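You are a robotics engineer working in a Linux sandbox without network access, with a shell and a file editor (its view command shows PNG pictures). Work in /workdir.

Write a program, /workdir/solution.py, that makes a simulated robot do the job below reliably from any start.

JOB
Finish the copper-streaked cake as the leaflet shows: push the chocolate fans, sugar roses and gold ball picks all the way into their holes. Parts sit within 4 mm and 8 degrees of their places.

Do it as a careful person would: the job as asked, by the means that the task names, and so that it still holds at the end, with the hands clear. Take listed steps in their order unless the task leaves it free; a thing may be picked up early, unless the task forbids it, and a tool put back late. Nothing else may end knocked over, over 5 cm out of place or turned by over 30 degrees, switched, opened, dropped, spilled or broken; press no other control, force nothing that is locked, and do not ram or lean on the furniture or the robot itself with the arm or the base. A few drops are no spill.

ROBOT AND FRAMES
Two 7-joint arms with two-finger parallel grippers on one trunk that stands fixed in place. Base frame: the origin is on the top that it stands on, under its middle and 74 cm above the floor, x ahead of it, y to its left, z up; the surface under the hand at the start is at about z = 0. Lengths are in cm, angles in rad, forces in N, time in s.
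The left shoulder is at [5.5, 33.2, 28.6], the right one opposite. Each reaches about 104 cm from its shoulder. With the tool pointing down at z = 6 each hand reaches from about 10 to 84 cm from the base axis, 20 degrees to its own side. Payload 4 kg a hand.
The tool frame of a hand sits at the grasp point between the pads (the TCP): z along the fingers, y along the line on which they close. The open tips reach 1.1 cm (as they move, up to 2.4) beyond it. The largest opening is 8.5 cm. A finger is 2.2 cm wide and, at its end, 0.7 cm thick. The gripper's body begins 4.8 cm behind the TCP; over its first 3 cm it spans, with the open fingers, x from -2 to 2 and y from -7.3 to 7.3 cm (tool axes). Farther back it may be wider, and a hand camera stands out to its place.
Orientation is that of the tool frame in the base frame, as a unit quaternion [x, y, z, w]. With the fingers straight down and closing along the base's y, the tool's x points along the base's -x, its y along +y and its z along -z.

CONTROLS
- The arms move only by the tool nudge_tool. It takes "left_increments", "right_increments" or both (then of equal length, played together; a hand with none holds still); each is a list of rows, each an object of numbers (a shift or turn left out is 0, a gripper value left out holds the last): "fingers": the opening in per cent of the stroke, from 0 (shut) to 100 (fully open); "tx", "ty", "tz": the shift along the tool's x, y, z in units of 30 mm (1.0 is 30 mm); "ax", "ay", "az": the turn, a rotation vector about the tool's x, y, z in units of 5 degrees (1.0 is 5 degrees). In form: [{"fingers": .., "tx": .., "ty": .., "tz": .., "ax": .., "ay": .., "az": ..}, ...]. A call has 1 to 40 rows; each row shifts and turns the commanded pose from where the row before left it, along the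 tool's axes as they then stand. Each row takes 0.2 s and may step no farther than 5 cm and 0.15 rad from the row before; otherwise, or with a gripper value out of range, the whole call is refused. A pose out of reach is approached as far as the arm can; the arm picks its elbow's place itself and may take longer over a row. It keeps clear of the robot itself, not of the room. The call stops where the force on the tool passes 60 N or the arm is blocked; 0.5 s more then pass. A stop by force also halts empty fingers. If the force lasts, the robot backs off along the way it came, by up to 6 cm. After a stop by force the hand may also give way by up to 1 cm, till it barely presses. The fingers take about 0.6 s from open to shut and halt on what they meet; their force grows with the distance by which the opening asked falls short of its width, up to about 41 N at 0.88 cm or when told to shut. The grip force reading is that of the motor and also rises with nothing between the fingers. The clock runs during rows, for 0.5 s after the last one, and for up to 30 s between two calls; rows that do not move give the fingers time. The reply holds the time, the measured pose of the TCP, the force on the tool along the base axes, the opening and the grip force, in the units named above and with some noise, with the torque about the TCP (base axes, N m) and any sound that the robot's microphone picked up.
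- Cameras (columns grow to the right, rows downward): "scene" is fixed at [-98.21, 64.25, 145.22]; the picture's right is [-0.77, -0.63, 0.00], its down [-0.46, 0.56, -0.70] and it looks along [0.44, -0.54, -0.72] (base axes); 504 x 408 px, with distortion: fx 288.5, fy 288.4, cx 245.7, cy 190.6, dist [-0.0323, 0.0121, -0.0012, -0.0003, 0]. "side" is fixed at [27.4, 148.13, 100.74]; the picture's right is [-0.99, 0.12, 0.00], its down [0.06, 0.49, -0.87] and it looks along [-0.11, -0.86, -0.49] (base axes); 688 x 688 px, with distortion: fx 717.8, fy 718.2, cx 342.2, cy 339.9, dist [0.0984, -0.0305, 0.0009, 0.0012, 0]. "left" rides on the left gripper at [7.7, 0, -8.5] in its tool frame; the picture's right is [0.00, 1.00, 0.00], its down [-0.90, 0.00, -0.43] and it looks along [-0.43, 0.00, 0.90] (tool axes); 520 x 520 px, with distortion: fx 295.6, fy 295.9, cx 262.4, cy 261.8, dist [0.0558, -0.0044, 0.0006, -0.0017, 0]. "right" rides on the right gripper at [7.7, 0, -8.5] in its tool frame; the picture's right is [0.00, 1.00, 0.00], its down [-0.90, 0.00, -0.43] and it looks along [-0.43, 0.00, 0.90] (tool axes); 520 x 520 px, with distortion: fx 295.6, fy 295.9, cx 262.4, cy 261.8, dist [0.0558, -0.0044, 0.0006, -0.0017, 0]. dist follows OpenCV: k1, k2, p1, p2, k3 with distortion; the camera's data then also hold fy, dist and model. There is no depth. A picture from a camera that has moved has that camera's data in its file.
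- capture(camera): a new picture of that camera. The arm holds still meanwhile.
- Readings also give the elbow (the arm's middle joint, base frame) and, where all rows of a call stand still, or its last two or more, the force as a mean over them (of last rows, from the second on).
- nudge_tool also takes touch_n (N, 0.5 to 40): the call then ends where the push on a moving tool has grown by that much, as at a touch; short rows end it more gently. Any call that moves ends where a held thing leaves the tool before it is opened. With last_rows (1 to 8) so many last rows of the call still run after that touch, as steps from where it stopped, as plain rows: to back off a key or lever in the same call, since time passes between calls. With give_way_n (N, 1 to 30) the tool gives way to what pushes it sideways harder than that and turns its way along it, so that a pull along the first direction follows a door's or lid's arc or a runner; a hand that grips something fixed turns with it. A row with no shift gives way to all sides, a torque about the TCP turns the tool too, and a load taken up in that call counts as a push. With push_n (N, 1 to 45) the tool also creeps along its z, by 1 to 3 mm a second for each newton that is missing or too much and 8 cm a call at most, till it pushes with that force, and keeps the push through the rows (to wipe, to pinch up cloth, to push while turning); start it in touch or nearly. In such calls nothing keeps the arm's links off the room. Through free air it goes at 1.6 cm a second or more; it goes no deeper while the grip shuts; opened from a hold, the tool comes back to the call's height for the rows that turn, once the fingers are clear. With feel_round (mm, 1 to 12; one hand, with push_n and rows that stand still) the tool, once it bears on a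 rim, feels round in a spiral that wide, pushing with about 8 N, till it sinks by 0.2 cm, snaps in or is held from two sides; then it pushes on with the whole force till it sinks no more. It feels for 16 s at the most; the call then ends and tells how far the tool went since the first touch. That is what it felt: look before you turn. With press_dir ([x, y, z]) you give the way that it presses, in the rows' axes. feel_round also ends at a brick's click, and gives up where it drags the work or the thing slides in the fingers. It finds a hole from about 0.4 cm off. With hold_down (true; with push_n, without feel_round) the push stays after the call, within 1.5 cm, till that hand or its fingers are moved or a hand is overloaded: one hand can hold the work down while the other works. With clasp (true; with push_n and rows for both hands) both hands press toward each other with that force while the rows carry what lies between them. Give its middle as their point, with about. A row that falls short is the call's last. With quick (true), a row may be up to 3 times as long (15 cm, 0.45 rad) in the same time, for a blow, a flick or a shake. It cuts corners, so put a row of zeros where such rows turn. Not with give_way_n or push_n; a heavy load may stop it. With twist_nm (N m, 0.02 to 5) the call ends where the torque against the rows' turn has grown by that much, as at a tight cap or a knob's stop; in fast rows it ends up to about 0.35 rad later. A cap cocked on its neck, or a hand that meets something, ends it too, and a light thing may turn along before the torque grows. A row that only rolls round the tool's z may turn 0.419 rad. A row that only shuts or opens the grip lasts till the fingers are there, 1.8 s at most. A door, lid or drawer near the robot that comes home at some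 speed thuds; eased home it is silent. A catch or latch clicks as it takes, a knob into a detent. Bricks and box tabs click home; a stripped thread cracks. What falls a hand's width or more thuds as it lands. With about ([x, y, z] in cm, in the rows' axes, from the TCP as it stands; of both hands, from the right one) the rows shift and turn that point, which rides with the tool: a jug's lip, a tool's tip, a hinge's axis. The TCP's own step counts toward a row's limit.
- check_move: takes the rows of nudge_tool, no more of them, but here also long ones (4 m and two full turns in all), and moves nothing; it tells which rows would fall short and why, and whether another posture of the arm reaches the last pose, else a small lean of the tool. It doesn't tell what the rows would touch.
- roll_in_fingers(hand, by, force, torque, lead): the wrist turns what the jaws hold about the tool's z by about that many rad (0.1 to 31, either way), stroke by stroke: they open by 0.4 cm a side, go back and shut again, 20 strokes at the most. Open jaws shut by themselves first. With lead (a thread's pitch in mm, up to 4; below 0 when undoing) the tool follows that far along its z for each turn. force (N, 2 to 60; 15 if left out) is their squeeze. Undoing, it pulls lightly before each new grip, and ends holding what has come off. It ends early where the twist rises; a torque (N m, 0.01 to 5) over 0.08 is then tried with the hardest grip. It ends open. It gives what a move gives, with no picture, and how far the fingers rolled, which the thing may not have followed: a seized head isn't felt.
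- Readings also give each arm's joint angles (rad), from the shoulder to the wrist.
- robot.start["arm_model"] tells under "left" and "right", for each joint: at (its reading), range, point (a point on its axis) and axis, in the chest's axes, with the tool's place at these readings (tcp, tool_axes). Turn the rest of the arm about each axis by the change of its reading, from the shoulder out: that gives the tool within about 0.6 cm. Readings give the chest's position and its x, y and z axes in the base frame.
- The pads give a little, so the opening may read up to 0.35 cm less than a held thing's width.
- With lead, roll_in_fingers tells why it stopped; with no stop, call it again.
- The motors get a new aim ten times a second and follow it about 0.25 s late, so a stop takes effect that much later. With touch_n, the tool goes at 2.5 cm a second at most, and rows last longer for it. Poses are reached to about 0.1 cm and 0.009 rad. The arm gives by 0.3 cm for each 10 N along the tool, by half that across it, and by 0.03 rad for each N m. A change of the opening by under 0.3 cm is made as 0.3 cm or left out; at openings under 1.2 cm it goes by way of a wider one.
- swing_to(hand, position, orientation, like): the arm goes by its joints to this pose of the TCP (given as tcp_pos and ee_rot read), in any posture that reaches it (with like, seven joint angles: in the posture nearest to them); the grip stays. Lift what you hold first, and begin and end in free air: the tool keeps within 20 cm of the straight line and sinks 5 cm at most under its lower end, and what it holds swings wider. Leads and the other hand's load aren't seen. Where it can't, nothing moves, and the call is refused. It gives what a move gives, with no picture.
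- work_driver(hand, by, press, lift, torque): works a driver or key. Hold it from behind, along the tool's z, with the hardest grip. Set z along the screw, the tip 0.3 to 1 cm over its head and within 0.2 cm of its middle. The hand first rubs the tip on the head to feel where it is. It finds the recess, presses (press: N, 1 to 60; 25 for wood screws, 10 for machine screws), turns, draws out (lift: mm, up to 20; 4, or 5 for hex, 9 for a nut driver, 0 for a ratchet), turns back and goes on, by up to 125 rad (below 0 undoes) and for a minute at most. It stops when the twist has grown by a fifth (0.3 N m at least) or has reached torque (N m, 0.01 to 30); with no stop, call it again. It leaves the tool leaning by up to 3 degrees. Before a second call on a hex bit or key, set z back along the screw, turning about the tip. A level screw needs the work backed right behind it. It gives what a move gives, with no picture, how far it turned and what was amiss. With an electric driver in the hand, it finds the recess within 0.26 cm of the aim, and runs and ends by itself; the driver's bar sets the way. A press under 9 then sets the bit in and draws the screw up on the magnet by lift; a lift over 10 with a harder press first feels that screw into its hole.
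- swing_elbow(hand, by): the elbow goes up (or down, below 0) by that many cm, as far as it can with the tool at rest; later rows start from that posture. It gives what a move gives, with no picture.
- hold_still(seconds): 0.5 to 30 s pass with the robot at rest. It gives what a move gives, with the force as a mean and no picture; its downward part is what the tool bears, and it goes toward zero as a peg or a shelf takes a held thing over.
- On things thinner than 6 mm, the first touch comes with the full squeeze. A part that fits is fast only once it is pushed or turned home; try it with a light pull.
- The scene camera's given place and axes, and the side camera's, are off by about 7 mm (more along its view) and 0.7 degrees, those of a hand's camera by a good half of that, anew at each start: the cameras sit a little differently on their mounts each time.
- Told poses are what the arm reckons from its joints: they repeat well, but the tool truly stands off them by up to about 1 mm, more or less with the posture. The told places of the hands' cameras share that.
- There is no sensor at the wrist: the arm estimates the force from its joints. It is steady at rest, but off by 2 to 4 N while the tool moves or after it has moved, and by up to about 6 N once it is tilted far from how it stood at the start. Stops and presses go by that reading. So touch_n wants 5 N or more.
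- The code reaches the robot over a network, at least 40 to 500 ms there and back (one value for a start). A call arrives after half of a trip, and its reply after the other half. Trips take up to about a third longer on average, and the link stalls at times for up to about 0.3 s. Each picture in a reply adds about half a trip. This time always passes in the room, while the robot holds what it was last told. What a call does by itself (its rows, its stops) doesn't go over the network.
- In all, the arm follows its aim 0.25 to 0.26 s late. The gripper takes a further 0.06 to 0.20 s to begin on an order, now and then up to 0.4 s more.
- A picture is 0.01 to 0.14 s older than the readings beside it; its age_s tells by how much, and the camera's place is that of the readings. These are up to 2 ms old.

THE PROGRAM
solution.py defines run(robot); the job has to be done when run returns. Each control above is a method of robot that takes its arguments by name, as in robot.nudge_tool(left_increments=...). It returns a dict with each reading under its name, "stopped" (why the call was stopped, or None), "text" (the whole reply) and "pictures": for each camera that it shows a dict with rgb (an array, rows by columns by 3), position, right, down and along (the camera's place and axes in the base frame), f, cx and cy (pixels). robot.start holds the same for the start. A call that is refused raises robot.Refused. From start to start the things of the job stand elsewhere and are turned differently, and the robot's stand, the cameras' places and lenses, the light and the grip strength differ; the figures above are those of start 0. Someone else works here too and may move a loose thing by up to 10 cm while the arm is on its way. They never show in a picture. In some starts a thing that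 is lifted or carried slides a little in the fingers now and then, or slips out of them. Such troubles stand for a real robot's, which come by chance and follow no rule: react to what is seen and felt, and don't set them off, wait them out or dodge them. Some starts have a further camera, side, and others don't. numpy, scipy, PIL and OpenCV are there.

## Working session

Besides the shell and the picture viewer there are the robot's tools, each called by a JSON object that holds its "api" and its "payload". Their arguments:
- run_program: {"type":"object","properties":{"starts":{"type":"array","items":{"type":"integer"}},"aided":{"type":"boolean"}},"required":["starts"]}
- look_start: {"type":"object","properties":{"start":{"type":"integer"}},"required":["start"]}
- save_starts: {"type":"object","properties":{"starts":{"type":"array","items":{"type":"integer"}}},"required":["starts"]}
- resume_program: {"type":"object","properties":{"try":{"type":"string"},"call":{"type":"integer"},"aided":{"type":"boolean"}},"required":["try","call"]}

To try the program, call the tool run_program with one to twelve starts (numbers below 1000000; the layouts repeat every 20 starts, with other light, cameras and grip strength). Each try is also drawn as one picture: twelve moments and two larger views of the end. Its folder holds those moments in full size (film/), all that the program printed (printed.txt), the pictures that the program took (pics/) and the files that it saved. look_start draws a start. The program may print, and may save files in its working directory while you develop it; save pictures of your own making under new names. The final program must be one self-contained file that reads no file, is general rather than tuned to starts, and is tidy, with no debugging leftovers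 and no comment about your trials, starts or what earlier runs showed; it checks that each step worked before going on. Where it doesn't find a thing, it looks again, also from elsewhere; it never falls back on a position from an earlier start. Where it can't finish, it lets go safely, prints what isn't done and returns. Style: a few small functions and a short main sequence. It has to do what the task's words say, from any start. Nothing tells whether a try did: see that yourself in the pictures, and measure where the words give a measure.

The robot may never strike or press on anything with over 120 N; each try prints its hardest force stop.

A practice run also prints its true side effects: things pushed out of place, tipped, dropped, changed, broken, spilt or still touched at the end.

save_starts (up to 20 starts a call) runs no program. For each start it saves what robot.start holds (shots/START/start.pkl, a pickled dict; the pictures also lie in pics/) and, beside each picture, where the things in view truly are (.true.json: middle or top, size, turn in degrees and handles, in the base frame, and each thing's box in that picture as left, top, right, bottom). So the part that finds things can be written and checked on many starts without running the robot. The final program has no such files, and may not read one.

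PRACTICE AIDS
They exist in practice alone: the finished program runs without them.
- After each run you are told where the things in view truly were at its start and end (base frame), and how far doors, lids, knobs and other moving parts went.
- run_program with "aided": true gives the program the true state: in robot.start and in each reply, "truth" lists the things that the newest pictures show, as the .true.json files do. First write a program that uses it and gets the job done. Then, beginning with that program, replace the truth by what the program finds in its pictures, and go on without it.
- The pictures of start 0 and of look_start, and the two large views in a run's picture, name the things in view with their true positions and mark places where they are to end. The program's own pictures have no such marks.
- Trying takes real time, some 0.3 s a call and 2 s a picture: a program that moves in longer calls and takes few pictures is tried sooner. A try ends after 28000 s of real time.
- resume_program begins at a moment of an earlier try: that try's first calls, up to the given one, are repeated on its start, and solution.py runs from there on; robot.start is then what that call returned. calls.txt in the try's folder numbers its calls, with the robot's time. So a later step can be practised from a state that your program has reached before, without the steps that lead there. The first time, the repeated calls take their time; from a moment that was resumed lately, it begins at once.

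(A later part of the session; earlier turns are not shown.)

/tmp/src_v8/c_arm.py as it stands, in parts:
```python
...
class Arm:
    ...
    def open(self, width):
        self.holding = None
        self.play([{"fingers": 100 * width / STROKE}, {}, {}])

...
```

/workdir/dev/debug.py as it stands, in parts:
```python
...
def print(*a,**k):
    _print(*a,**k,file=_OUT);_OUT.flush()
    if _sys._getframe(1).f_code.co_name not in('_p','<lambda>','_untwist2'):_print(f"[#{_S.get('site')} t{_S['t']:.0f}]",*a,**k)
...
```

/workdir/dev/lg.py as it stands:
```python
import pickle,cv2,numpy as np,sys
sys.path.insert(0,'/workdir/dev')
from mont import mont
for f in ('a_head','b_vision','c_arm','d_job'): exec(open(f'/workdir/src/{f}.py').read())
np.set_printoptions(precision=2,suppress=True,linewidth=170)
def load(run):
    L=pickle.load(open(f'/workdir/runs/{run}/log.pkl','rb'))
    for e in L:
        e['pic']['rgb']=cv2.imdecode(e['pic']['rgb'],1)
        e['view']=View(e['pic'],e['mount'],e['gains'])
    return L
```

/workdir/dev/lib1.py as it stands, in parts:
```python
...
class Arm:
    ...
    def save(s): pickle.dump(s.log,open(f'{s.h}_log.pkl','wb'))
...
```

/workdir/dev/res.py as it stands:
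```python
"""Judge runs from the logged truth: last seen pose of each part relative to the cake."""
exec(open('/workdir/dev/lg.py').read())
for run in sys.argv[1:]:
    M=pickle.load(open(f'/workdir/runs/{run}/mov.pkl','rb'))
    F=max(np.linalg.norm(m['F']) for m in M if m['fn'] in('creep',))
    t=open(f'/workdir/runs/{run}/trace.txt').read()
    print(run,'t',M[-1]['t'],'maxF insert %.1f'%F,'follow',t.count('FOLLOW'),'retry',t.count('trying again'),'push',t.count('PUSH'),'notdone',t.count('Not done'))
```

{"api": "run_program", "payload": {"starts": [9400,9401,9402,9404,9405,9408,9410,9411,9412,9413,9415,9419]}}

```text
start 9400: the program ran to its end; ended at 767 s after 525 calls; force stops 0; side effects: none; picture: runs/043_start9400/film.png
truly, at the start (base frame, cm): copper-streaked cake middle [29.2, 30.0, 10.4], turned -90.0 degrees; copper chocolate fan middle [24.1, 7.0, 5.3], turned -90.0 degrees; copper chocolate fan middle [24.1, -2.0, 5.3], turned -90.0 degrees; large gold ball pick middle [23.9, 65.1, 4.3], turned -90.0 degrees; large gold ball pick middle [24.0, 58.1, 4.3], turned -90.0 degrees; white sugar rose middle [18.4, 9.5, 3.9], turned -90.0 degrees; pink sugar rose middle [18.6, 2.6, 3.9], turned -90.0 degrees; pink sugar rose middle [18.6, -4.4, 3.9], turned -90.0 degrees; small gold ball pick middle [23.9, 51.0, 3.7], turned -90.0 degrees; small gold ball pick middle [18.5, 49.1, 3.7], turned -90.0 degrees; small gold ball pick middle [18.5, 54.9, 3.7], turned -90.0 degrees; small gold ball pick middle [18.5, 60.7, 3.7], turned -90.0 degrees; small gold ball pick middle [18.5, 66.5, 3.7], turned -90.0 degrees; cake topper leaflet middle [60.0, -5.4, 13.3], turned -89.0 degrees; low turntable platter middle [29.2,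 30.0, 3.7], turned to -0.0 degrees (shut 0.0, open 360.0); cake topper board middle [31.7, 30.0, 1.7], turned -90.0 degrees
truly, at the end (base frame, cm): copper-streaked cake middle [29.2, 30.0, 10.4], turned -90.0 degrees; copper chocolate fan middle [35.0, 26.7, 17.8], turned -119.0 degrees; copper chocolate fan middle [35.0, 33.3, 17.8], turned -63.0 degrees; large gold ball pick middle [30.5, 36.8, 16.8], turned -89.0 degrees; large gold ball pick middle [30.4, 27.7, 16.8], turned -88.0 degrees; white sugar rose middle [30.2, 32.3, 16.4], turned -91.0 degrees; pink sugar rose middle [29.8, 23.1, 16.4], turned -90.0 degrees; pink sugar rose middle [25.5, 35.8, 16.4], turned -91.0 degrees; small gold ball pick middle [21.8, 32.6, 16.2], turned -90.0 degrees; small gold ball pick middle [20.2, 26.0, 12.2], turned -64.0 degrees; small gold ball pick middle [25.2, 24.6, 16.2], turned -91.0 degrees; small gold ball pick middle [25.4, 30.8, 16.2], turned -88.0 degrees; low turntable platter middle [29.2, 30.0, 3.7], turned to -0.2 degrees (shut 0.0, open 360.0); cake topper board middle [31.7, 30.0, 1.7], turned -90.0 degrees; cake topper leaflet middle [60.0, -5.4, 13.3], turned -89.0 degrees
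truly, parts that move: low turntable platter turns from 0 (shut) to 360 (open) degrees: -0 at the start, -76.9 to 1.3 on the way, -0.2 at the end

start 9401: the program ran to its end; ended at 650 s after 523 calls; force stops 0; side effects: none; picture: runs/043_start9401/film.png
truly, at the start (base frame, cm): copper-streaked cake middle [29.2, 30.0, 10.4], turned -90.0 degrees; copper chocolate fan middle [24.1, 7.0, 5.3], turned -90.0 degrees; copper chocolate fan middle [24.1, -2.0, 5.3], turned -90.0 degrees; large gold ball pick middle [23.9, 65.1, 4.3], turned -90.0 degrees; large gold ball pick middle [24.0, 58.1, 4.3], turned -90.0 degrees; white sugar rose middle [18.4, 9.5, 3.9], turned -90.0 degrees; pink sugar rose middle [18.6, 2.6, 3.9], turned -90.0 degrees; pink sugar rose middle [18.6, -4.4, 3.9], turned -90.0 degrees; small gold ball pick middle [23.9, 51.0, 3.7], turned -90.0 degrees; small gold ball pick middle [18.5, 49.1, 3.7], turned -90.0 degrees; small gold ball pick middle [18.5, 54.9, 3.7], turned -90.0 degrees; small gold ball pick middle [18.5, 60.7, 3.7], turned -90.0 degrees; small gold ball pick middle [18.5, 66.5, 3.7], turned -90.0 degrees; cake topper leaflet middle [60.8, -3.7, 13.3], turned -90.0 degrees; low turntable platter middle [29.2, 30.0, 3.7], turned to -0.0 degrees (shut 0.0, open 360.0); cake topper board middle [31.7, 30.0, 1.7], turned -90.0 degrees
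truly, at the end (base frame, cm): copper-streaked cake middle [29.2, 30.0, 10.4], turned -88.0 degrees; copper chocolate fan middle [35.1, 26.9, 17.8], turned -117.0 degrees; copper chocolate fan middle [34.9, 33.5, 17.8], turned -60.0 degrees; large gold ball pick middle [30.2, 36.8, 16.8], turned -90.0 degrees; large gold ball pick middle [30.4, 27.8, 16.8], turned -89.0 degrees; white sugar rose middle [30.1, 32.3, 16.4], turned -89.0 degrees; pink sugar rose middle [30.0, 23.1, 16.4], turned -88.0 degrees; pink sugar rose middle [25.2, 35.7, 16.4], turned -90.0 degrees; small gold ball pick middle [21.7, 32.4, 16.2], turned -89.0 degrees; small gold ball pick middle [20.3, 25.6, 12.2], turned -63.0 degrees; small gold ball pick middle [19.9, 33.4, 9.8], turned -109.0 degrees; small gold ball pick middle [25.4, 24.5, 16.2], turned -89.0 degrees; small gold ball pick middle [25.4, 30.6, 16.2], turned -89.0 degrees; low turntable platter middle [29.2, 30.0, 3.7], turned to 1.8 degrees (shut 0.0, open 360.0); cake topper board middle [31.7, 30.0, 1.7], turned -90.0 degrees; cake topper leaflet middle [60.8, -3.7, 13.3], turned -90.0 degrees
truly, parts that move: low turntable platter turns from 0 (shut) to 360 (open) degrees: -0 at the start, -77.8 to 2.6 on the way, 1.8 at the end

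start 9402: the program ran to its end; ended at 910 s after 562 calls; force stops 0; side effects: none; picture: runs/043_start9402/film.png
truly, at the start (base frame, cm): copper-streaked cake middle [29.2, 30.0, 10.4], turned -90.0 degrees; copper chocolate fan middle [24.1, 7.0, 5.3], turned -90.0 degrees; copper chocolate fan middle [24.1, -2.0, 5.3], turned -90.0 degrees; large gold ball pick middle [23.9, 65.1, 4.3], turned -90.0 degrees; large gold ball pick middle [24.0, 58.1, 4.3], turned -90.0 degrees; white sugar rose middle [18.4, 9.5, 3.9], turned -90.0 degrees; pink sugar rose middle [18.6, 2.6, 3.9], turned -90.0 degrees; pink sugar rose middle [18.6, -4.4, 3.9], turned -90.0 degrees; small gold ball pick middle [23.9, 51.0, 3.7], turned -90.0 degrees; small gold ball pick middle [18.5, 49.1, 3.7], turned -90.0 degrees; small gold ball pick middle [18.5, 54.9, 3.7], turned -90.0 degrees; small gold ball pick middle [18.5, 60.7, 3.7], turned -90.0 degrees; small gold ball pick middle [18.5, 66.5, 3.7], turned -90.0 degrees; cake topper leaflet middle [60.9, -8.2, 13.3], turned -90.0 degrees; low turntable platter middle [29.2, 30.0, 3.7], turned to -0.0 degrees (shut 0.0, open 360.0); cake topper board middle [31.7, 30.0, 1.7], turned -90.0 degrees
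truly, at the end (base frame, cm): copper-streaked cake middle [29.3, 30.0, 10.4], turned -92.0 degrees; copper chocolate fan middle [34.9, 26.5, 17.8], turned -120.0 degrees; copper chocolate fan middle [35.1, 33.1, 17.8], turned -64.0 degrees; large gold ball pick middle [30.7, 36.8, 16.8], turned -92.0 degrees; large gold ball pick middle [30.4, 27.6, 16.8], turned -92.0 degrees; white sugar rose middle [30.3, 32.3, 16.4], turned -89.0 degrees; pink sugar rose middle [29.6, 23.0, 16.4], turned -86.0 degrees; pink sugar rose middle [25.6, 35.9, 16.4], turned -87.0 degrees; small gold ball pick middle [21.9, 32.8, 16.2], turned -90.0 degrees; small gold ball pick middle [20.1, 26.3, 12.2], turned -66.0 degrees; small gold ball pick middle [20.1, 34.1, 9.8], turned -115.0 degrees; small gold ball pick middle [25.1, 24.7, 16.2], turned -90.0 degrees; small gold ball pick middle [25.5, 30.9, 16.2], turned -91.0 degrees; low turntable platter middle [29.2, 30.0, 3.7], turned to -1.9 degrees (shut 0.0, open 360.0); cake topper board middle [31.7, 30.0, 1.7], turned -90.0 degrees; cake topper leaflet middle [60.9, -8.2, 13.3], turned -90.0 degrees
truly, parts that move: low turntable platter turns from 0 (shut) to 360 (open) degrees: -0 at the start, -77.3 to 1.6 on the way, -1.9 at the end
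chocolate fan: the part has slid in the fingers; trying again
chocolate fan: the part has slid in the fingers; trying again
large ball pick: the part has slid in the fingers; trying again

start 9404: the program ran to its end; ended at 748 s after 550 calls; force stops 0; side effects: none; picture: runs/043_start9404/film.png
truly, at the start (base frame, cm): copper-streaked cake middle [29.2, 30.0, 10.4], turned -90.0 degrees; copper chocolate fan middle [24.1, 7.0, 5.3], turned -90.0 degrees; copper chocolate fan middle [24.1, -2.0, 5.3], turned -90.0 degrees; large gold ball pick middle [23.9, 65.1, 4.3], turned -90.0 degrees; large gold ball pick middle [24.0, 58.1, 4.3], turned -90.0 degrees; white sugar rose middle [18.4, 9.5, 3.9], turned -90.0 degrees; pink sugar rose middle [18.6, 2.6, 3.9], turned -90.0 degrees; pink sugar rose middle [18.6, -4.4, 3.9], turned -90.0 degrees; small gold ball pick middle [23.9, 51.0, 3.7], turned -90.0 degrees; small gold ball pick middle [18.5, 49.1, 3.7], turned -90.0 degrees; small gold ball pick middle [18.5, 54.9, 3.7], turned -90.0 degrees; small gold ball pick middle [18.5, 60.7, 3.7], turned -90.0 degrees; small gold ball pick middle [18.5, 66.5, 3.7], turned -90.0 degrees; cake topper leaflet middle [60.0, -1.1, 13.3], turned -90.0 degrees; low turntable platter middle [29.2, 30.0, 3.7], turned to -0.0 degrees (shut 0.0, open 360.0); cake topper board middle [31.7, 30.0, 1.7], turned -90.0 degrees
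truly, at the end (base frame, cm): copper-streaked cake middle [29.2, 30.0, 10.4], turned -90.0 degrees; copper chocolate fan middle [34.9, 26.8, 17.8], turned -118.0 degrees; copper chocolate fan middle [34.9, 33.4, 17.8], turned -62.0 degrees; large gold ball pick middle [30.3, 36.9, 16.8], turned -92.0 degrees; large gold ball pick middle [30.4, 27.8, 16.8], turned -91.0 degrees; white sugar rose middle [30.2, 32.3, 16.4], turned -93.0 degrees; pink sugar rose middle [29.8, 23.1, 16.4], turned -90.0 degrees; pink sugar rose middle [25.3, 35.8, 16.4], turned -85.0 degrees; small gold ball pick middle [21.7, 32.5, 16.2], turned -89.0 degrees; small gold ball pick middle [20.1, 25.9, 12.2], turned -63.0 degrees; small gold ball pick middle [19.9, 33.6, 9.8], turned -110.0 degrees; small gold ball pick middle [25.2, 24.6, 16.2], turned -89.0 degrees; small gold ball pick middle [25.4, 30.8, 16.2], turned -90.0 degrees; low turntable platter middle [29.2, 30.0, 3.7], turned to 0.5 degrees (shut 0.0, open 360.0); cake topper board middle [31.7, 30.0, 1.7], turned -90.0 degrees; cake topper leaflet middle [60.0, -1.1, 13.3], turned -90.0 degrees
truly, parts that move: low turntable platter turns from 0 (shut) to 360 (open) degrees: -0 at the start, -77.8 to 3.1 on the way, 0.5 at the end
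chocolate fan: the part has slid in the fingers; trying again
chocolate fan: the part has slid in the fingers; trying again
large ball pick: the part has slid in the fingers; trying again

start 9405: the program ran to its end; ended at 636 s after 523 calls; force stops 0; side effects: none; picture: runs/043_start9405/film.png
truly, at the start (base frame, cm): copper-streaked cake middle [29.2, 30.0, 10.4], turned -90.0 degrees; copper chocolate fan middle [24.1, 7.0, 5.3], turned -90.0 degrees; copper chocolate fan middle [24.1, -2.0, 5.3], turned -90.0 degrees; large gold ball pick middle [23.9, 65.1, 4.3], turned -90.0 degrees; large gold ball pick middle [24.0, 58.1, 4.3], turned -90.0 degrees; white sugar rose middle [18.4, 9.5, 3.9], turned -90.0 degrees; pink sugar rose middle [18.6, 2.6, 3.9], turned -90.0 degrees; pink sugar rose middle [18.6, -4.4, 3.9], turned -90.0 degrees; small gold ball pick middle [23.9, 51.0, 3.7], turned -90.0 degrees; small gold ball pick middle [18.5, 49.1, 3.7], turned -90.0 degrees; small gold ball pick middle [18.5, 54.9, 3.7], turned -90.0 degrees; small gold ball pick middle [18.5, 60.7, 3.7], turned -90.0 degrees; small gold ball pick middle [18.5, 66.5, 3.7], turned -90.0 degrees; cake topper leaflet middle [60.2, -7.4, 13.3], turned -91.0 degrees; low turntable platter middle [29.2, 30.0, 3.7], turned to -0.0 degrees (shut 0.0, open 360.0); cake topper board middle [31.7, 30.0, 1.7], turned -90.0 degrees
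truly, at the end (base frame, cm): copper-streaked cake middle [29.2, 30.0, 10.4], turned -89.0 degrees; copper chocolate fan middle [35.1, 26.8, 17.8], turned -117.0 degrees; copper chocolate fan middle [34.9, 33.4, 17.8], turned -61.0 degrees; large gold ball pick middle [30.2, 36.8, 16.8], turned -88.0 degrees; large gold ball pick middle [30.4, 27.7, 16.8], turned -88.0 degrees; white sugar rose middle [30.1, 32.3, 16.4], turned -87.0 degrees; pink sugar rose middle [30.0, 23.1, 16.4], turned -86.0 degrees; pink sugar rose middle [25.2, 35.7, 16.4], turned -87.0 degrees; small gold ball pick middle [21.7, 32.4, 16.2], turned -88.0 degrees; small gold ball pick middle [20.2, 25.7, 12.2], turned -63.0 degrees; small gold ball pick middle [19.9, 33.5, 9.8], turned -110.0 degrees; small gold ball pick middle [25.3, 24.5, 16.2], turned -88.0 degrees; small gold ball pick middle [25.4, 30.7, 16.2], turned -87.0 degrees; low turntable platter middle [29.2, 30.0, 3.7], turned to 1.4 degrees (shut 0.0, open 360.0); cake topper board middle [31.7, 30.0, 1.7], turned -90.0 degrees; cake topper leaflet middle [60.2, -7.4, 13.3], turned -91.0 degrees
truly, parts that move: low turntable platter turns from 0 (shut) to 360 (open) degrees: -0 at the start, -78.1 to 1.4 on the way, 1.4 at the end

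start 9408: the program ran to its end; ended at 667 s after 525 calls; force stops 0; side effects: none; picture: runs/043_start9408/film.png
truly, at the start (base frame, cm): copper-streaked cake middle [29.2, 30.0, 10.4], turned -90.0 degrees; copper chocolate fan middle [24.1, 7.0, 5.3], turned -90.0 degrees; copper chocolate fan middle [24.1, -2.0, 5.3], turned -90.0 degrees; large gold ball pick middle [23.9, 65.1, 4.3], turned -90.0 degrees; large gold ball pick middle [24.0, 58.1, 4.3], turned -90.0 degrees; white sugar rose middle [18.4, 9.5, 3.9], turned -90.0 degrees; pink sugar rose middle [18.6, 2.6, 3.9], turned -90.0 degrees; pink sugar rose middle [18.6, -4.4, 3.9], turned -90.0 degrees; small gold ball pick middle [23.9, 51.0, 3.7], turned -90.0 degrees; small gold ball pick middle [18.5, 49.1, 3.7], turned -90.0 degrees; small gold ball pick middle [18.5, 54.9, 3.7], turned -90.0 degrees; small gold ball pick middle [18.5, 60.7, 3.7], turned -90.0 degrees; small gold ball pick middle [18.5, 66.5, 3.7], turned -90.0 degrees; cake topper leaflet middle [60.7, -1.2, 13.3], turned -91.0 degrees; low turntable platter middle [29.2, 30.0, 3.7], turned to -0.0 degrees (shut 0.0, open 360.0); cake topper board middle [31.7, 30.0, 1.7], turned -90.0 degrees
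truly, at the end (base frame, cm): copper-streaked cake middle [29.2, 30.0, 10.4], turned -90.0 degrees; copper chocolate fan middle [35.0, 26.7, 17.8], turned -118.0 degrees; copper chocolate fan middle [35.0, 33.3, 17.8], turned -62.0 degrees; large gold ball pick middle [30.4, 36.8, 16.8], turned -89.0 degrees; large gold ball pick middle [30.5, 27.7, 16.8], turned -88.0 degrees; white sugar rose middle [30.2, 32.3, 16.4], turned -88.0 degrees; pink sugar rose middle [29.9, 23.1, 16.4], turned -86.0 degrees; pink sugar rose middle [25.4, 35.8, 16.4], turned -88.0 degrees; small gold ball pick middle [21.8, 32.5, 16.2], turned -87.0 degrees; small gold ball pick middle [20.2, 25.9, 12.2], turned -65.0 degrees; small gold ball pick middle [20.0, 33.7, 9.8], turned -112.0 degrees; small gold ball pick middle [25.3, 24.6, 16.2], turned -87.0 degrees; small gold ball pick middle [25.4, 30.8, 16.2], turned -87.0 degrees; low turntable platter middle [29.2, 30.0, 3.7], turned to 0.5 degrees (shut 0.0, open 360.0); cake topper board middle [31.7, 30.0, 1.7], turned -90.0 degrees; cake topper leaflet middle [60.7, -1.2, 13.3], turned -91.0 degrees
truly, parts that move: low turntable platter turns from 0 (shut) to 360 (open) degrees: -0 at the start, -76.4 to 0.5 on the way, 0.5 at the end

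start 9410: the program ran to its end; ended at 820 s after 523 calls; force stops 0; side effects: none; picture: runs/043_start9410/film.png
truly, at the start (base frame, cm): copper-streaked cake middle [29.2, 30.0, 10.4], turned -90.0 degrees; copper chocolate fan middle [24.1, 7.0, 5.3], turned -90.0 degrees; copper chocolate fan middle [24.1, -2.0, 5.3], turned -90.0 degrees; large gold ball pick middle [23.9, 65.1, 4.3], turned -90.0 degrees; large gold ball pick middle [24.0, 58.1, 4.3], turned -90.0 degrees; white sugar rose middle [18.4, 9.5, 3.9], turned -90.0 degrees; pink sugar rose middle [18.6, 2.6, 3.9], turned -90.0 degrees; pink sugar rose middle [18.6, -4.4, 3.9], turned -90.0 degrees; small gold ball pick middle [23.9, 51.0, 3.7], turned -90.0 degrees; small gold ball pick middle [18.5, 49.1, 3.7], turned -90.0 degrees; small gold ball pick middle [18.5, 54.9, 3.7], turned -90.0 degrees; small gold ball pick middle [18.5, 60.7, 3.7], turned -90.0 degrees; small gold ball pick middle [18.5, 66.5, 3.7], turned -90.0 degrees; cake topper leaflet middle [60.6, -1.4, 13.3], turned -88.0 degrees; low turntable platter middle [29.2, 30.0, 3.7], turned to -0.0 degrees (shut 0.0, open 360.0); cake topper board middle [31.7, 30.0, 1.7], turned -90.0 degrees
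truly, at the end (base frame, cm): copper-streaked cake middle [29.3, 30.1, 10.4], turned -89.0 degrees; copper chocolate fan middle [35.1, 26.8, 17.8], turned -117.0 degrees; copper chocolate fan middle [35.1, 33.5, 17.8], turned -61.0 degrees; large gold ball pick middle [30.5, 36.9, 16.8], turned -94.0 degrees; large gold ball pick middle [30.5, 27.8, 16.8], turned -99.0 degrees; white sugar rose middle [30.3, 32.4, 16.4], turned -97.0 degrees; pink sugar rose middle [30.0, 23.2, 16.4], turned -95.0 degrees; pink sugar rose middle [25.4, 35.9, 16.4], turned -100.0 degrees; small gold ball pick middle [21.9, 32.6, 16.2], turned -95.0 degrees; small gold ball pick middle [20.2, 25.9, 12.2], turned -65.0 degrees; small gold ball pick middle [20.0, 33.7, 9.8], turned -109.0 degrees; small gold ball pick middle [25.4, 24.7, 16.2], turned -94.0 degrees; small gold ball pick middle [25.5, 30.8, 16.2], turned -96.0 degrees; low turntable platter middle [29.2, 30.0, 3.7], turned to 0.7 degrees (shut 0.0, open 360.0); cake topper board middle [31.7, 30.0, 1.7], turned -90.0 degrees; cake topper leaflet middle [60.6, -1.4, 13.3], turned -88.0 degrees
truly, parts that move: low turntable platter turns from 0 (shut) to 360 (open) degrees: -0 at the start, -78.4 to 7.9 on the way, 0.7 at the end

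start 9411: the program ran to its end; ended at 796 s after 540 calls; force stops 0; side effects: none; picture: runs/043_start9411/film.png
truly, at the start (base frame, cm): copper-streaked cake middle [29.2, 30.0, 10.4], turned -90.0 degrees; copper chocolate fan middle [24.1, 7.0, 5.3], turned -90.0 degrees; copper chocolate fan middle [24.1, -2.0, 5.3], turned -90.0 degrees; large gold ball pick middle [23.9, 65.1, 4.3], turned -90.0 degrees; large gold ball pick middle [24.0, 58.1, 4.3], turned -90.0 degrees; white sugar rose middle [18.4, 9.5, 3.9], turned -90.0 degrees; pink sugar rose middle [18.6, 2.6, 3.9], turned -90.0 degrees; pink sugar rose middle [18.6, -4.4, 3.9], turned -90.0 degrees; small gold ball pick middle [23.9, 51.0, 3.7], turned -90.0 degrees; small gold ball pick middle [18.5, 49.1, 3.7], turned -90.0 degrees; small gold ball pick middle [18.5, 54.9, 3.7], turned -90.0 degrees; small gold ball pick middle [18.5, 60.7, 3.7], turned -90.0 degrees; small gold ball pick middle [18.5, 66.5, 3.7], turned -90.0 degrees; cake topper leaflet middle [59.8, -3.8, 13.3], turned -90.0 degrees; low turntable platter middle [29.2, 30.0, 3.7], turned to -0.0 degrees (shut 0.0, open 360.0); cake topper board middle [31.7, 30.0, 1.7], turned -90.0 degrees
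truly, at the end (base frame, cm): copper-streaked cake middle [29.2, 30.1, 10.4], turned -90.0 degrees; copper chocolate fan middle [35.0, 26.8, 17.8], turned -118.0 degrees; copper chocolate fan middle [35.0, 33.4, 17.8], turned -62.0 degrees; large gold ball pick middle [30.3, 36.9, 16.8], turned -93.0 degrees; large gold ball pick middle [30.4, 27.8, 16.8], turned -95.0 degrees; white sugar rose middle [30.2, 32.3, 16.4], turned -99.0 degrees; pink sugar rose middle [29.9, 23.2, 16.4], turned -110.0 degrees; pink sugar rose middle [25.4, 35.9, 16.4], turned -100.0 degrees; small gold ball pick middle [21.8, 32.6, 16.2], turned -101.0 degrees; small gold ball pick middle [20.2, 26.0, 12.2], turned -64.0 degrees; small gold ball pick middle [19.9, 33.7, 9.8], turned -111.0 degrees; small gold ball pick middle [25.3, 24.6, 16.2], turned -93.0 degrees; small gold ball pick middle [25.4, 30.9, 16.2], turned -97.0 degrees; low turntable platter middle [29.2, 30.0, 3.7], turned to 0.3 degrees (shut 0.0, open 360.0); cake topper board middle [31.7, 30.0, 1.7], turned -90.0 degrees; cake topper leaflet middle [59.8, -3.8, 13.3], turned -90.0 degrees
truly, parts that move: low turntable platter turns from 0 (shut) to 360 (open) degrees: -0 at the start, -78.4 to 7.5 on the way, 0.3 at the end
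pink rose: the part has slid in the fingers; trying again
pink rose: the part has slid in the fingers; trying again

start 9412: the program ran to its end; ended at 701 s after 534 calls; force stops 0; side effects: none; picture: runs/043_start9412/film.png
truly, at the start (base frame, cm): copper-streaked cake middle [29.2, 30.0, 10.4], turned -90.0 degrees; copper chocolate fan middle [24.1, 7.0, 5.3], turned -90.0 degrees; copper chocolate fan middle [24.1, -2.0, 5.3], turned -90.0 degrees; large gold ball pick middle [23.9, 65.1, 4.3], turned -90.0 degrees; large gold ball pick middle [24.0, 58.1, 4.3], turned -90.0 degrees; white sugar rose middle [18.4, 9.5, 3.9], turned -90.0 degrees; pink sugar rose middle [18.6, 2.6, 3.9], turned -90.0 degrees; pink sugar rose middle [18.6, -4.4, 3.9], turned -90.0 degrees; small gold ball pick middle [23.9, 51.0, 3.7], turned -90.0 degrees; small gold ball pick middle [18.5, 49.1, 3.7], turned -90.0 degrees; small gold ball pick middle [18.5, 54.9, 3.7], turned -90.0 degrees; small gold ball pick middle [18.5, 60.7, 3.7], turned -90.0 degrees; small gold ball pick middle [18.5, 66.5, 3.7], turned -90.0 degrees; cake topper leaflet middle [60.5, -5.5, 13.3], turned -92.0 degrees; low turntable platter middle [29.2, 30.0, 3.7], turned to -0.0 degrees (shut 0.0, open 360.0); low turntable middle [29.2, 30.0, 2.1], turned -90.0 degrees
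truly, at the end (base frame, cm): copper-streaked cake middle [29.2, 30.0, 10.4], turned -88.0 degrees; copper chocolate fan middle [35.1, 26.8, 17.8], turned -116.0 degrees; copper chocolate fan middle [34.9, 33.4, 17.8], turned -60.0 degrees; large gold ball pick middle [30.2, 36.8, 16.8], turned -86.0 degrees; large gold ball pick middle [30.5, 27.7, 16.8], turned -86.0 degrees; white sugar rose middle [30.2, 32.3, 16.4], turned -84.0 degrees; pink sugar rose middle [30.1, 23.0, 16.4], turned -82.0 degrees; pink sugar rose middle [25.3, 35.7, 16.4], turned -81.0 degrees; small gold ball pick middle [21.8, 32.4, 16.2], turned -86.0 degrees; small gold ball pick middle [20.3, 25.6, 12.2], turned -62.0 degrees; small gold ball pick middle [19.9, 33.4, 9.8], turned -109.0 degrees; small gold ball pick middle [25.4, 24.4, 16.2], turned -86.0 degrees; small gold ball pick middle [25.4, 30.7, 16.2], turned -84.0 degrees; low turntable platter middle [29.2, 30.0, 3.7], turned to 1.9 degrees (shut 0.0, open 360.0); low turntable middle [29.2, 30.0, 2.1], turned -90.0 degrees; cake topper board middle [31.7, 30.0, 1.7], turned -90.0 degrees
truly, parts that move: low turntable platter turns from 0 (shut) to 360 (open) degrees: -0 at the start, -77.2 to 1.9 on the way, 1.9 at the end
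small ball pick: the part has slid in the fingers; trying again

start 9413: the program ran to its end; ended at 702 s after 541 calls; force stops 0; side effects: none; picture: runs/043_start9413/film.png
truly, at the start (base frame, cm): copper-streaked cake middle [29.2, 30.0, 10.4], turned -90.0 degrees; copper chocolate fan middle [24.1, 7.0, 5.3], turned -90.0 degrees; copper chocolate fan middle [24.1, -2.0, 5.3], turned -90.0 degrees; large gold ball pick middle [23.9, 65.1, 4.3], turned -90.0 degrees; large gold ball pick middle [24.0, 58.1, 4.3], turned -90.0 degrees; white sugar rose middle [18.4, 9.5, 3.9], turned -90.0 degrees; pink sugar rose middle [18.6, 2.6, 3.9], turned -90.0 degrees; pink sugar rose middle [18.6, -4.4, 3.9], turned -90.0 degrees; small gold ball pick middle [23.9, 51.0, 3.7], turned -90.0 degrees; small gold ball pick middle [18.5, 49.1, 3.7], turned -90.0 degrees; small gold ball pick middle [18.5, 54.9, 3.7], turned -90.0 degrees; small gold ball pick middle [18.5, 60.7, 3.7], turned -90.0 degrees; small gold ball pick middle [18.5, 66.5, 3.7], turned -90.0 degrees; cake topper leaflet middle [60.8, -1.6, 13.3], turned -90.0 degrees; low turntable platter middle [29.2, 30.0, 3.7], turned to -0.0 degrees (shut 0.0, open 360.0); cake topper board middle [31.7, 30.0, 1.7], turned -90.0 degrees
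truly, at the end (base frame, cm): copper-streaked cake middle [29.2, 30.0, 10.4], turned -89.0 degrees; copper chocolate fan middle [35.1, 26.8, 17.8], turned -118.0 degrees; copper chocolate fan middle [34.9, 33.4, 17.8], turned -61.0 degrees; large gold ball pick middle [30.2, 36.9, 16.8], turned -92.0 degrees; large gold ball pick middle [30.4, 27.8, 16.8], turned -93.0 degrees; white sugar rose middle [30.2, 32.3, 16.4], turned -92.0 degrees; pink sugar rose middle [29.9, 23.1, 16.4], turned -90.0 degrees; pink sugar rose middle [25.3, 35.8, 16.4], turned -92.0 degrees; small gold ball pick middle [21.7, 32.5, 16.2], turned -92.0 degrees; small gold ball pick middle [20.3, 25.8, 12.2], turned -62.0 degrees; small gold ball pick middle [19.9, 33.5, 9.8], turned -109.0 degrees; small gold ball pick middle [25.3, 24.6, 16.2], turned -90.0 degrees; small gold ball pick middle [25.4, 30.7, 16.2], turned -92.0 degrees; low turntable platter middle [29.2, 30.0, 3.7], turned to 1.2 degrees (shut 0.0, open 360.0); cake topper board middle [31.7, 30.0, 1.7], turned -90.0 degrees; cake topper leaflet middle [60.8, -1.6, 13.3], turned -90.0 degrees
truly, parts that move: low turntable platter turns from 0 (shut) to 360 (open) degrees: -0 at the start, -79.7 to 3.3 on the way, 1.2 at the end
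large ball pick: the part has slid in the fingers; trying again
small ball pick: the part has slid in the fingers; trying again

start 9415: the program ran to its end; ended at 877 s after 534 calls; force stops 0; side effects: none; picture: runs/043_start9415/film.png
truly, at the start (base frame, cm): copper-streaked cake middle [29.2, 30.0, 10.4], turned -90.0 degrees; copper chocolate fan middle [24.1, 7.0, 5.3], turned -90.0 degrees; copper chocolate fan middle [24.1, -2.0, 5.3], turned -90.0 degrees; large gold ball pick middle [23.9, 65.1, 4.3], turned -90.0 degrees; large gold ball pick middle [24.0, 58.1, 4.3], turned -90.0 degrees; white sugar rose middle [18.4, 9.5, 3.9], turned -90.0 degrees; pink sugar rose middle [18.6, 2.6, 3.9], turned -90.0 degrees; pink sugar rose middle [18.6, -4.4, 3.9], turned -90.0 degrees; small gold ball pick middle [23.9, 51.0, 3.7], turned -90.0 degrees; small gold ball pick middle [18.5, 49.1, 3.7], turned -90.0 degrees; small gold ball pick middle [18.5, 54.9, 3.7], turned -90.0 degrees; small gold ball pick middle [18.5, 60.7, 3.7], turned -90.0 degrees; small gold ball pick middle [18.5, 66.5, 3.7], turned -90.0 degrees; cake topper leaflet middle [60.6, -5.1, 13.3], turned -91.0 degrees; low turntable platter middle [29.2, 30.0, 3.7], turned to -0.0 degrees (shut 0.0, open 360.0); cake topper board middle [31.7, 30.0, 1.7], turned -90.0 degrees
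truly, at the end (base frame, cm): copper-streaked cake middle [29.2, 30.0, 10.4], turned -90.0 degrees; copper chocolate fan middle [35.0, 26.7, 17.8], turned -118.0 degrees; copper chocolate fan middle [35.0, 33.3, 17.8], turned -61.0 degrees; large gold ball pick middle [30.4, 36.7, 16.8], turned -86.0 degrees; large gold ball pick middle [30.5, 27.6, 16.8], turned -86.0 degrees; white sugar rose middle [30.2, 32.3, 16.4], turned -83.0 degrees; pink sugar rose middle [29.9, 23.0, 16.4], turned -82.0 degrees; pink sugar rose middle [25.4, 35.7, 16.4], turned -84.0 degrees; small gold ball pick middle [21.8, 32.6, 16.2], turned -85.0 degrees; small gold ball pick middle [20.2, 25.9, 12.2], turned -64.0 degrees; small gold ball pick middle [25.3, 24.5, 16.2], turned -86.0 degrees; small gold ball pick middle [25.4, 30.7, 16.2], turned -84.0 degrees; low turntable platter middle [29.2, 30.0, 3.7], turned to 0.2 degrees (shut 0.0, open 360.0); cake topper board middle [31.7, 30.0, 1.7], turned -90.0 degrees; cake topper leaflet middle [60.6, -5.1, 13.3], turned -91.0 degrees
truly, parts that move: low turntable platter turns from 0 (shut) to 360 (open) degrees: -0 at the start, -77.7 to 0.2 on the way, 0.2 at the end
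chocolate fan: the part has slid in the fingers; trying again

start 9419: the program ran to its end; ended at 658 s after 525 calls; force stops 0; side effects: none; picture: runs/043_start9419/film.png
truly, at the start (base frame, cm): copper-streaked cake middle [29.2, 30.0, 10.4], turned -90.0 degrees; copper chocolate fan middle [24.1, 7.0, 5.3], turned -90.0 degrees; copper chocolate fan middle [24.1, -2.0, 5.3], turned -90.0 degrees; large gold ball pick middle [23.9, 65.1, 4.3], turned -90.0 degrees; large gold ball pick middle [24.0, 58.1, 4.3], turned -90.0 degrees; white sugar rose middle [18.4, 9.5, 3.9], turned -90.0 degrees; pink sugar rose middle [18.6, 2.6, 3.9], turned -90.0 degrees; pink sugar rose middle [18.6, -4.4, 3.9], turned -90.0 degrees; small gold ball pick middle [23.9, 51.0, 3.7], turned -90.0 degrees; small gold ball pick middle [18.5, 49.1, 3.7], turned -90.0 degrees; small gold ball pick middle [18.5, 54.9, 3.7], turned -90.0 degrees; small gold ball pick middle [18.5, 60.7, 3.7], turned -90.0 degrees; small gold ball pick middle [18.5, 66.5, 3.7], turned -90.0 degrees; cake topper leaflet middle [60.9, -4.3, 13.3], turned -89.0 degrees; low turntable platter middle [29.2, 30.0, 3.7], turned to -0.0 degrees (shut 0.0, open 360.0); low turntable middle [29.2, 30.0, 2.1], turned -90.0 degrees
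truly, at the end (base frame, cm): copper-streaked cake middle [29.3, 30.0, 10.4], turned -89.0 degrees; copper chocolate fan middle [35.2, 26.8, 17.8], turned -117.0 degrees; copper chocolate fan middle [35.0, 33.4, 17.8], turned -60.0 degrees; large gold ball pick middle [30.3, 36.8, 16.8], turned -88.0 degrees; large gold ball pick middle [30.6, 27.7, 16.8], turned -87.0 degrees; white sugar rose middle [30.2, 32.3, 16.4], turned -86.0 degrees; pink sugar rose middle [30.1, 23.1, 16.4], turned -83.0 degrees; pink sugar rose middle [25.4, 35.7, 16.4], turned -86.0 degrees; small gold ball pick middle [21.8, 32.4, 16.2], turned -87.0 degrees; small gold ball pick middle [20.3, 25.7, 12.2], turned -62.0 degrees; small gold ball pick middle [20.0, 33.5, 9.8], turned -110.0 degrees; small gold ball pick middle [25.4, 24.5, 16.2], turned -86.0 degrees; small gold ball pick middle [25.5, 30.7, 16.2], turned -87.0 degrees; low turntable platter middle [29.2, 30.0, 3.7], turned to 1.3 degrees (shut 0.0, open 360.0); low turntable middle [29.2, 30.0, 2.1], turned -90.0 degrees; cake topper board middle [31.7, 30.0, 1.7], turned -90.0 degrees
truly, parts that move: low turntable platter turns from 0 (shut) to 360 (open) degrees: -0 at the start, -78.9 to 1.3 on the way, 1.3 at the end
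```

```bash
cd /workdir; python dev/res.py runs/043_* 2>&1 | tail -15; for r in 9400 9415 9408; do ls runs/043_start$r/pics | grep left.png | tail -8 | tr '\n' ' '; echo; cat runs/043_start$r/printed.txt; done; ls runs/043_start9400/film | head -30
```

```text
Traceback (most recent call last):
  File "/workdir/dev/res.py", line 4, in <module>
    M=pickle.load(open(f'/workdir/runs/{run}/mov.pkl','rb'))
                  ~~~~^^^^^^^^^^^^^^^^^^^^^^^^^^^^^^^^^^^^^
FileNotFoundError: [Errno 2] No such file or directory: '/workdir/runs/runs/043_start9400/mov.pkl'
530_left.png 534_left.png 536_left.png 542_left.png 545_left.png 561_left.png 566_left.png 573_left.png 
541_left.png 545_left.png 547_left.png 553_left.png 556_left.png 572_left.png 577_left.png 584_left.png 
chocolate fan: the part has slid in the fingers; trying again
529_left.png 533_left.png 535_left.png 541_left.png 544_left.png 560_left.png 565_left.png 572_left.png 
00_0s.png
01_30s.png
02_66s.png
03_98s.png
04_138s.png
05_175s.png
06_248s.png
07_309s.png
08_435s.png
09_540s.png
10_704s.png
11_767s.png
```

View /workdir/runs/043_start9400/film.png

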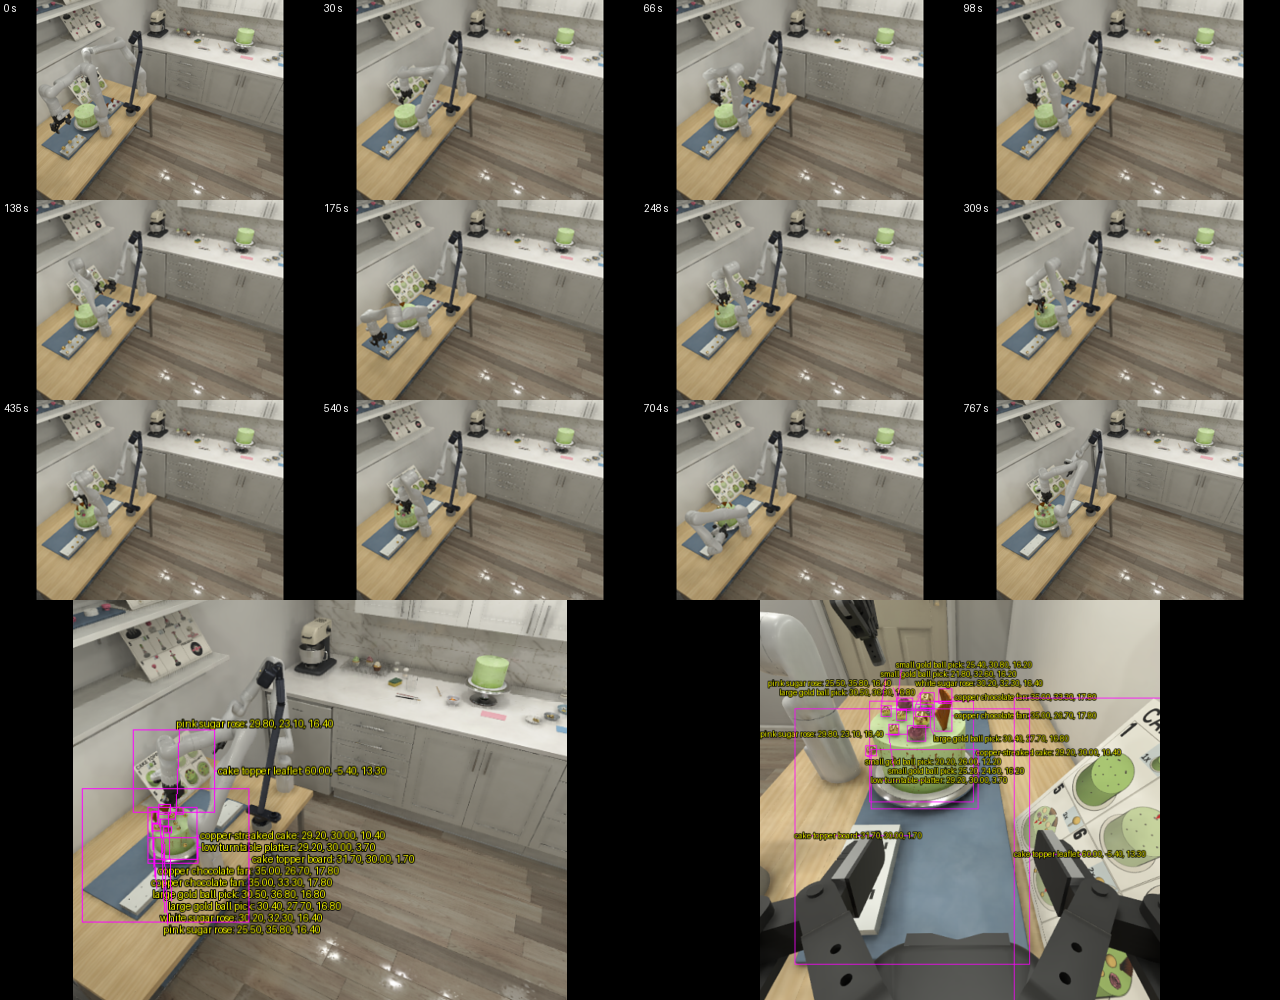

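```bash
cd /workdir; python - <<'E'
from PIL import Image
import glob
rows=[]
for r in (9400,9415,9408):
    fs=sorted(glob.glob(f'runs/043_start{r}/pics/*_left.png'))
    rows.append([fs[-5],fs[-3],fs[-1]])
W=440
im=Image.new('RGB',(3*W,3*W))
for i,row in enumerate(rows):
    for j,f in enumerate(row):
        im.paste(Image.open(f).convert('RGB').resize((W,W)),(j*W,i*W))
        print(f)
im.save('/tmp/a.png')
E
```

```text
runs/043_start9400/pics/542_left.png
runs/043_start9400/pics/561_left.png
runs/043_start9400/pics/573_left.png
runs/043_start9415/pics/553_left.png
runs/043_start9415/pics/572_left.png
runs/043_start9415/pics/584_left.png
runs/043_start9408/pics/541_left.png
runs/043_start9408/pics/560_left.png
runs/043_start9408/pics/572_left.png
```

View /tmp/a.png

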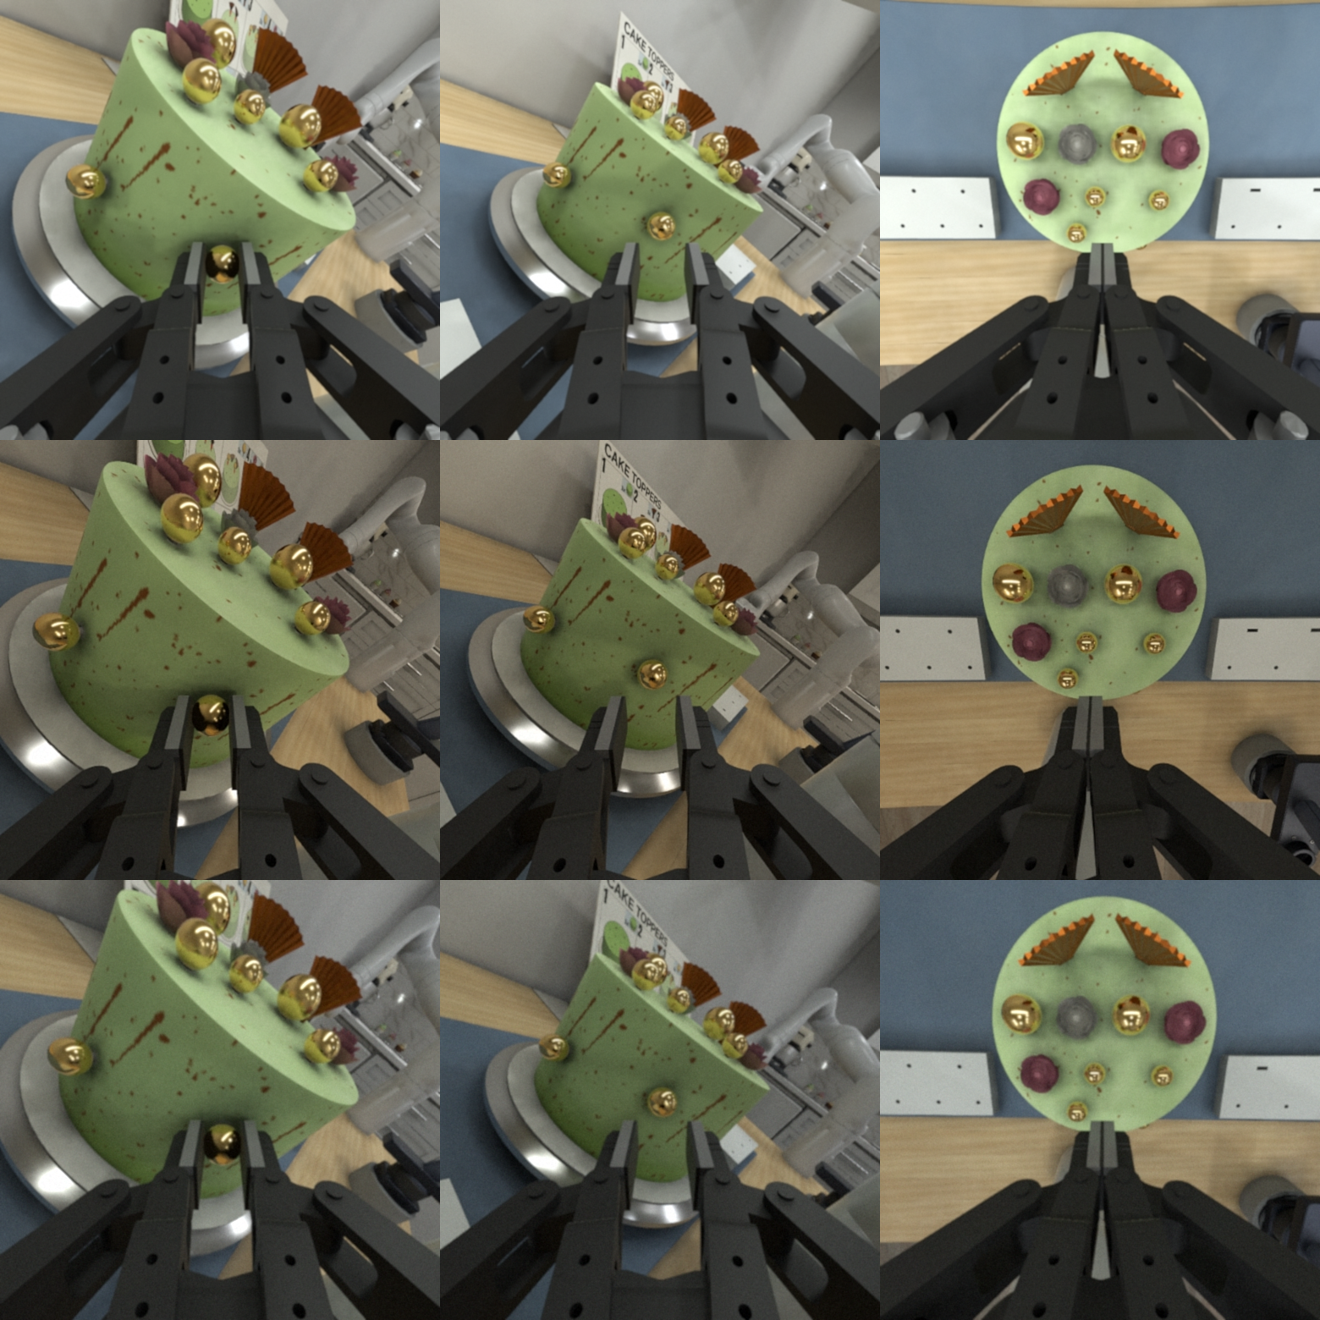

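```bash
cd /workdir; md5sum solution.py /tmp/final_v9.py; grep -nE "open\(['\"]|pickle|truth|debug|trace|imwrite|\.save|start [0-9]|trial|TODO" solution.py; grep -n "print(" solution.py; grep -l "Not done\|Stopped early" runs/043_*/printed.txt; grep -c "slid" runs/043_*/printed.txt; grep -h . runs/043_*/printed.txt | sort | uniq -c
```

```text
d54b2f32b7836a96f1e4c51fa05587ea  solution.py
d54b2f32b7836a96f1e4c51fa05587ea  /tmp/final_v9.py
493:            print(f"The arm's posture stays as it is: {trouble}")
1003:            print(f"{site.kind.name}: {trouble}; trying again")
1019:            print(f"{site.kind.name}: {trouble}")
1049:            print(trouble)
1057:        print(f"The {arm.hand} hand is not clear: {trouble}")
1071:        print(f"Stopped early: {trouble}")
1076:            print(f"Not done: part {number} of the leaflet, a {site.kind.name}")
runs/043_start9400/printed.txt:0
runs/043_start9401/printed.txt:0
runs/043_start9402/printed.txt:3
runs/043_start9404/printed.txt:3
runs/043_start9405/printed.txt:0
runs/043_start9408/printed.txt:0
runs/043_start9410/printed.txt:0
runs/043_start9411/printed.txt:2
runs/043_start9412/printed.txt:1
runs/043_start9413/printed.txt:2
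runs/043_start9415/printed.txt:1
runs/043_start9419/printed.txt:0
      5 chocolate fan: the part has slid in the fingers; trying again
      3 large ball pick: the part has slid in the fingers; trying again
      2 pink rose: the part has slid in the fingers; trying again
      2 small ball pick: the part has slid in the fingers; trying again
```

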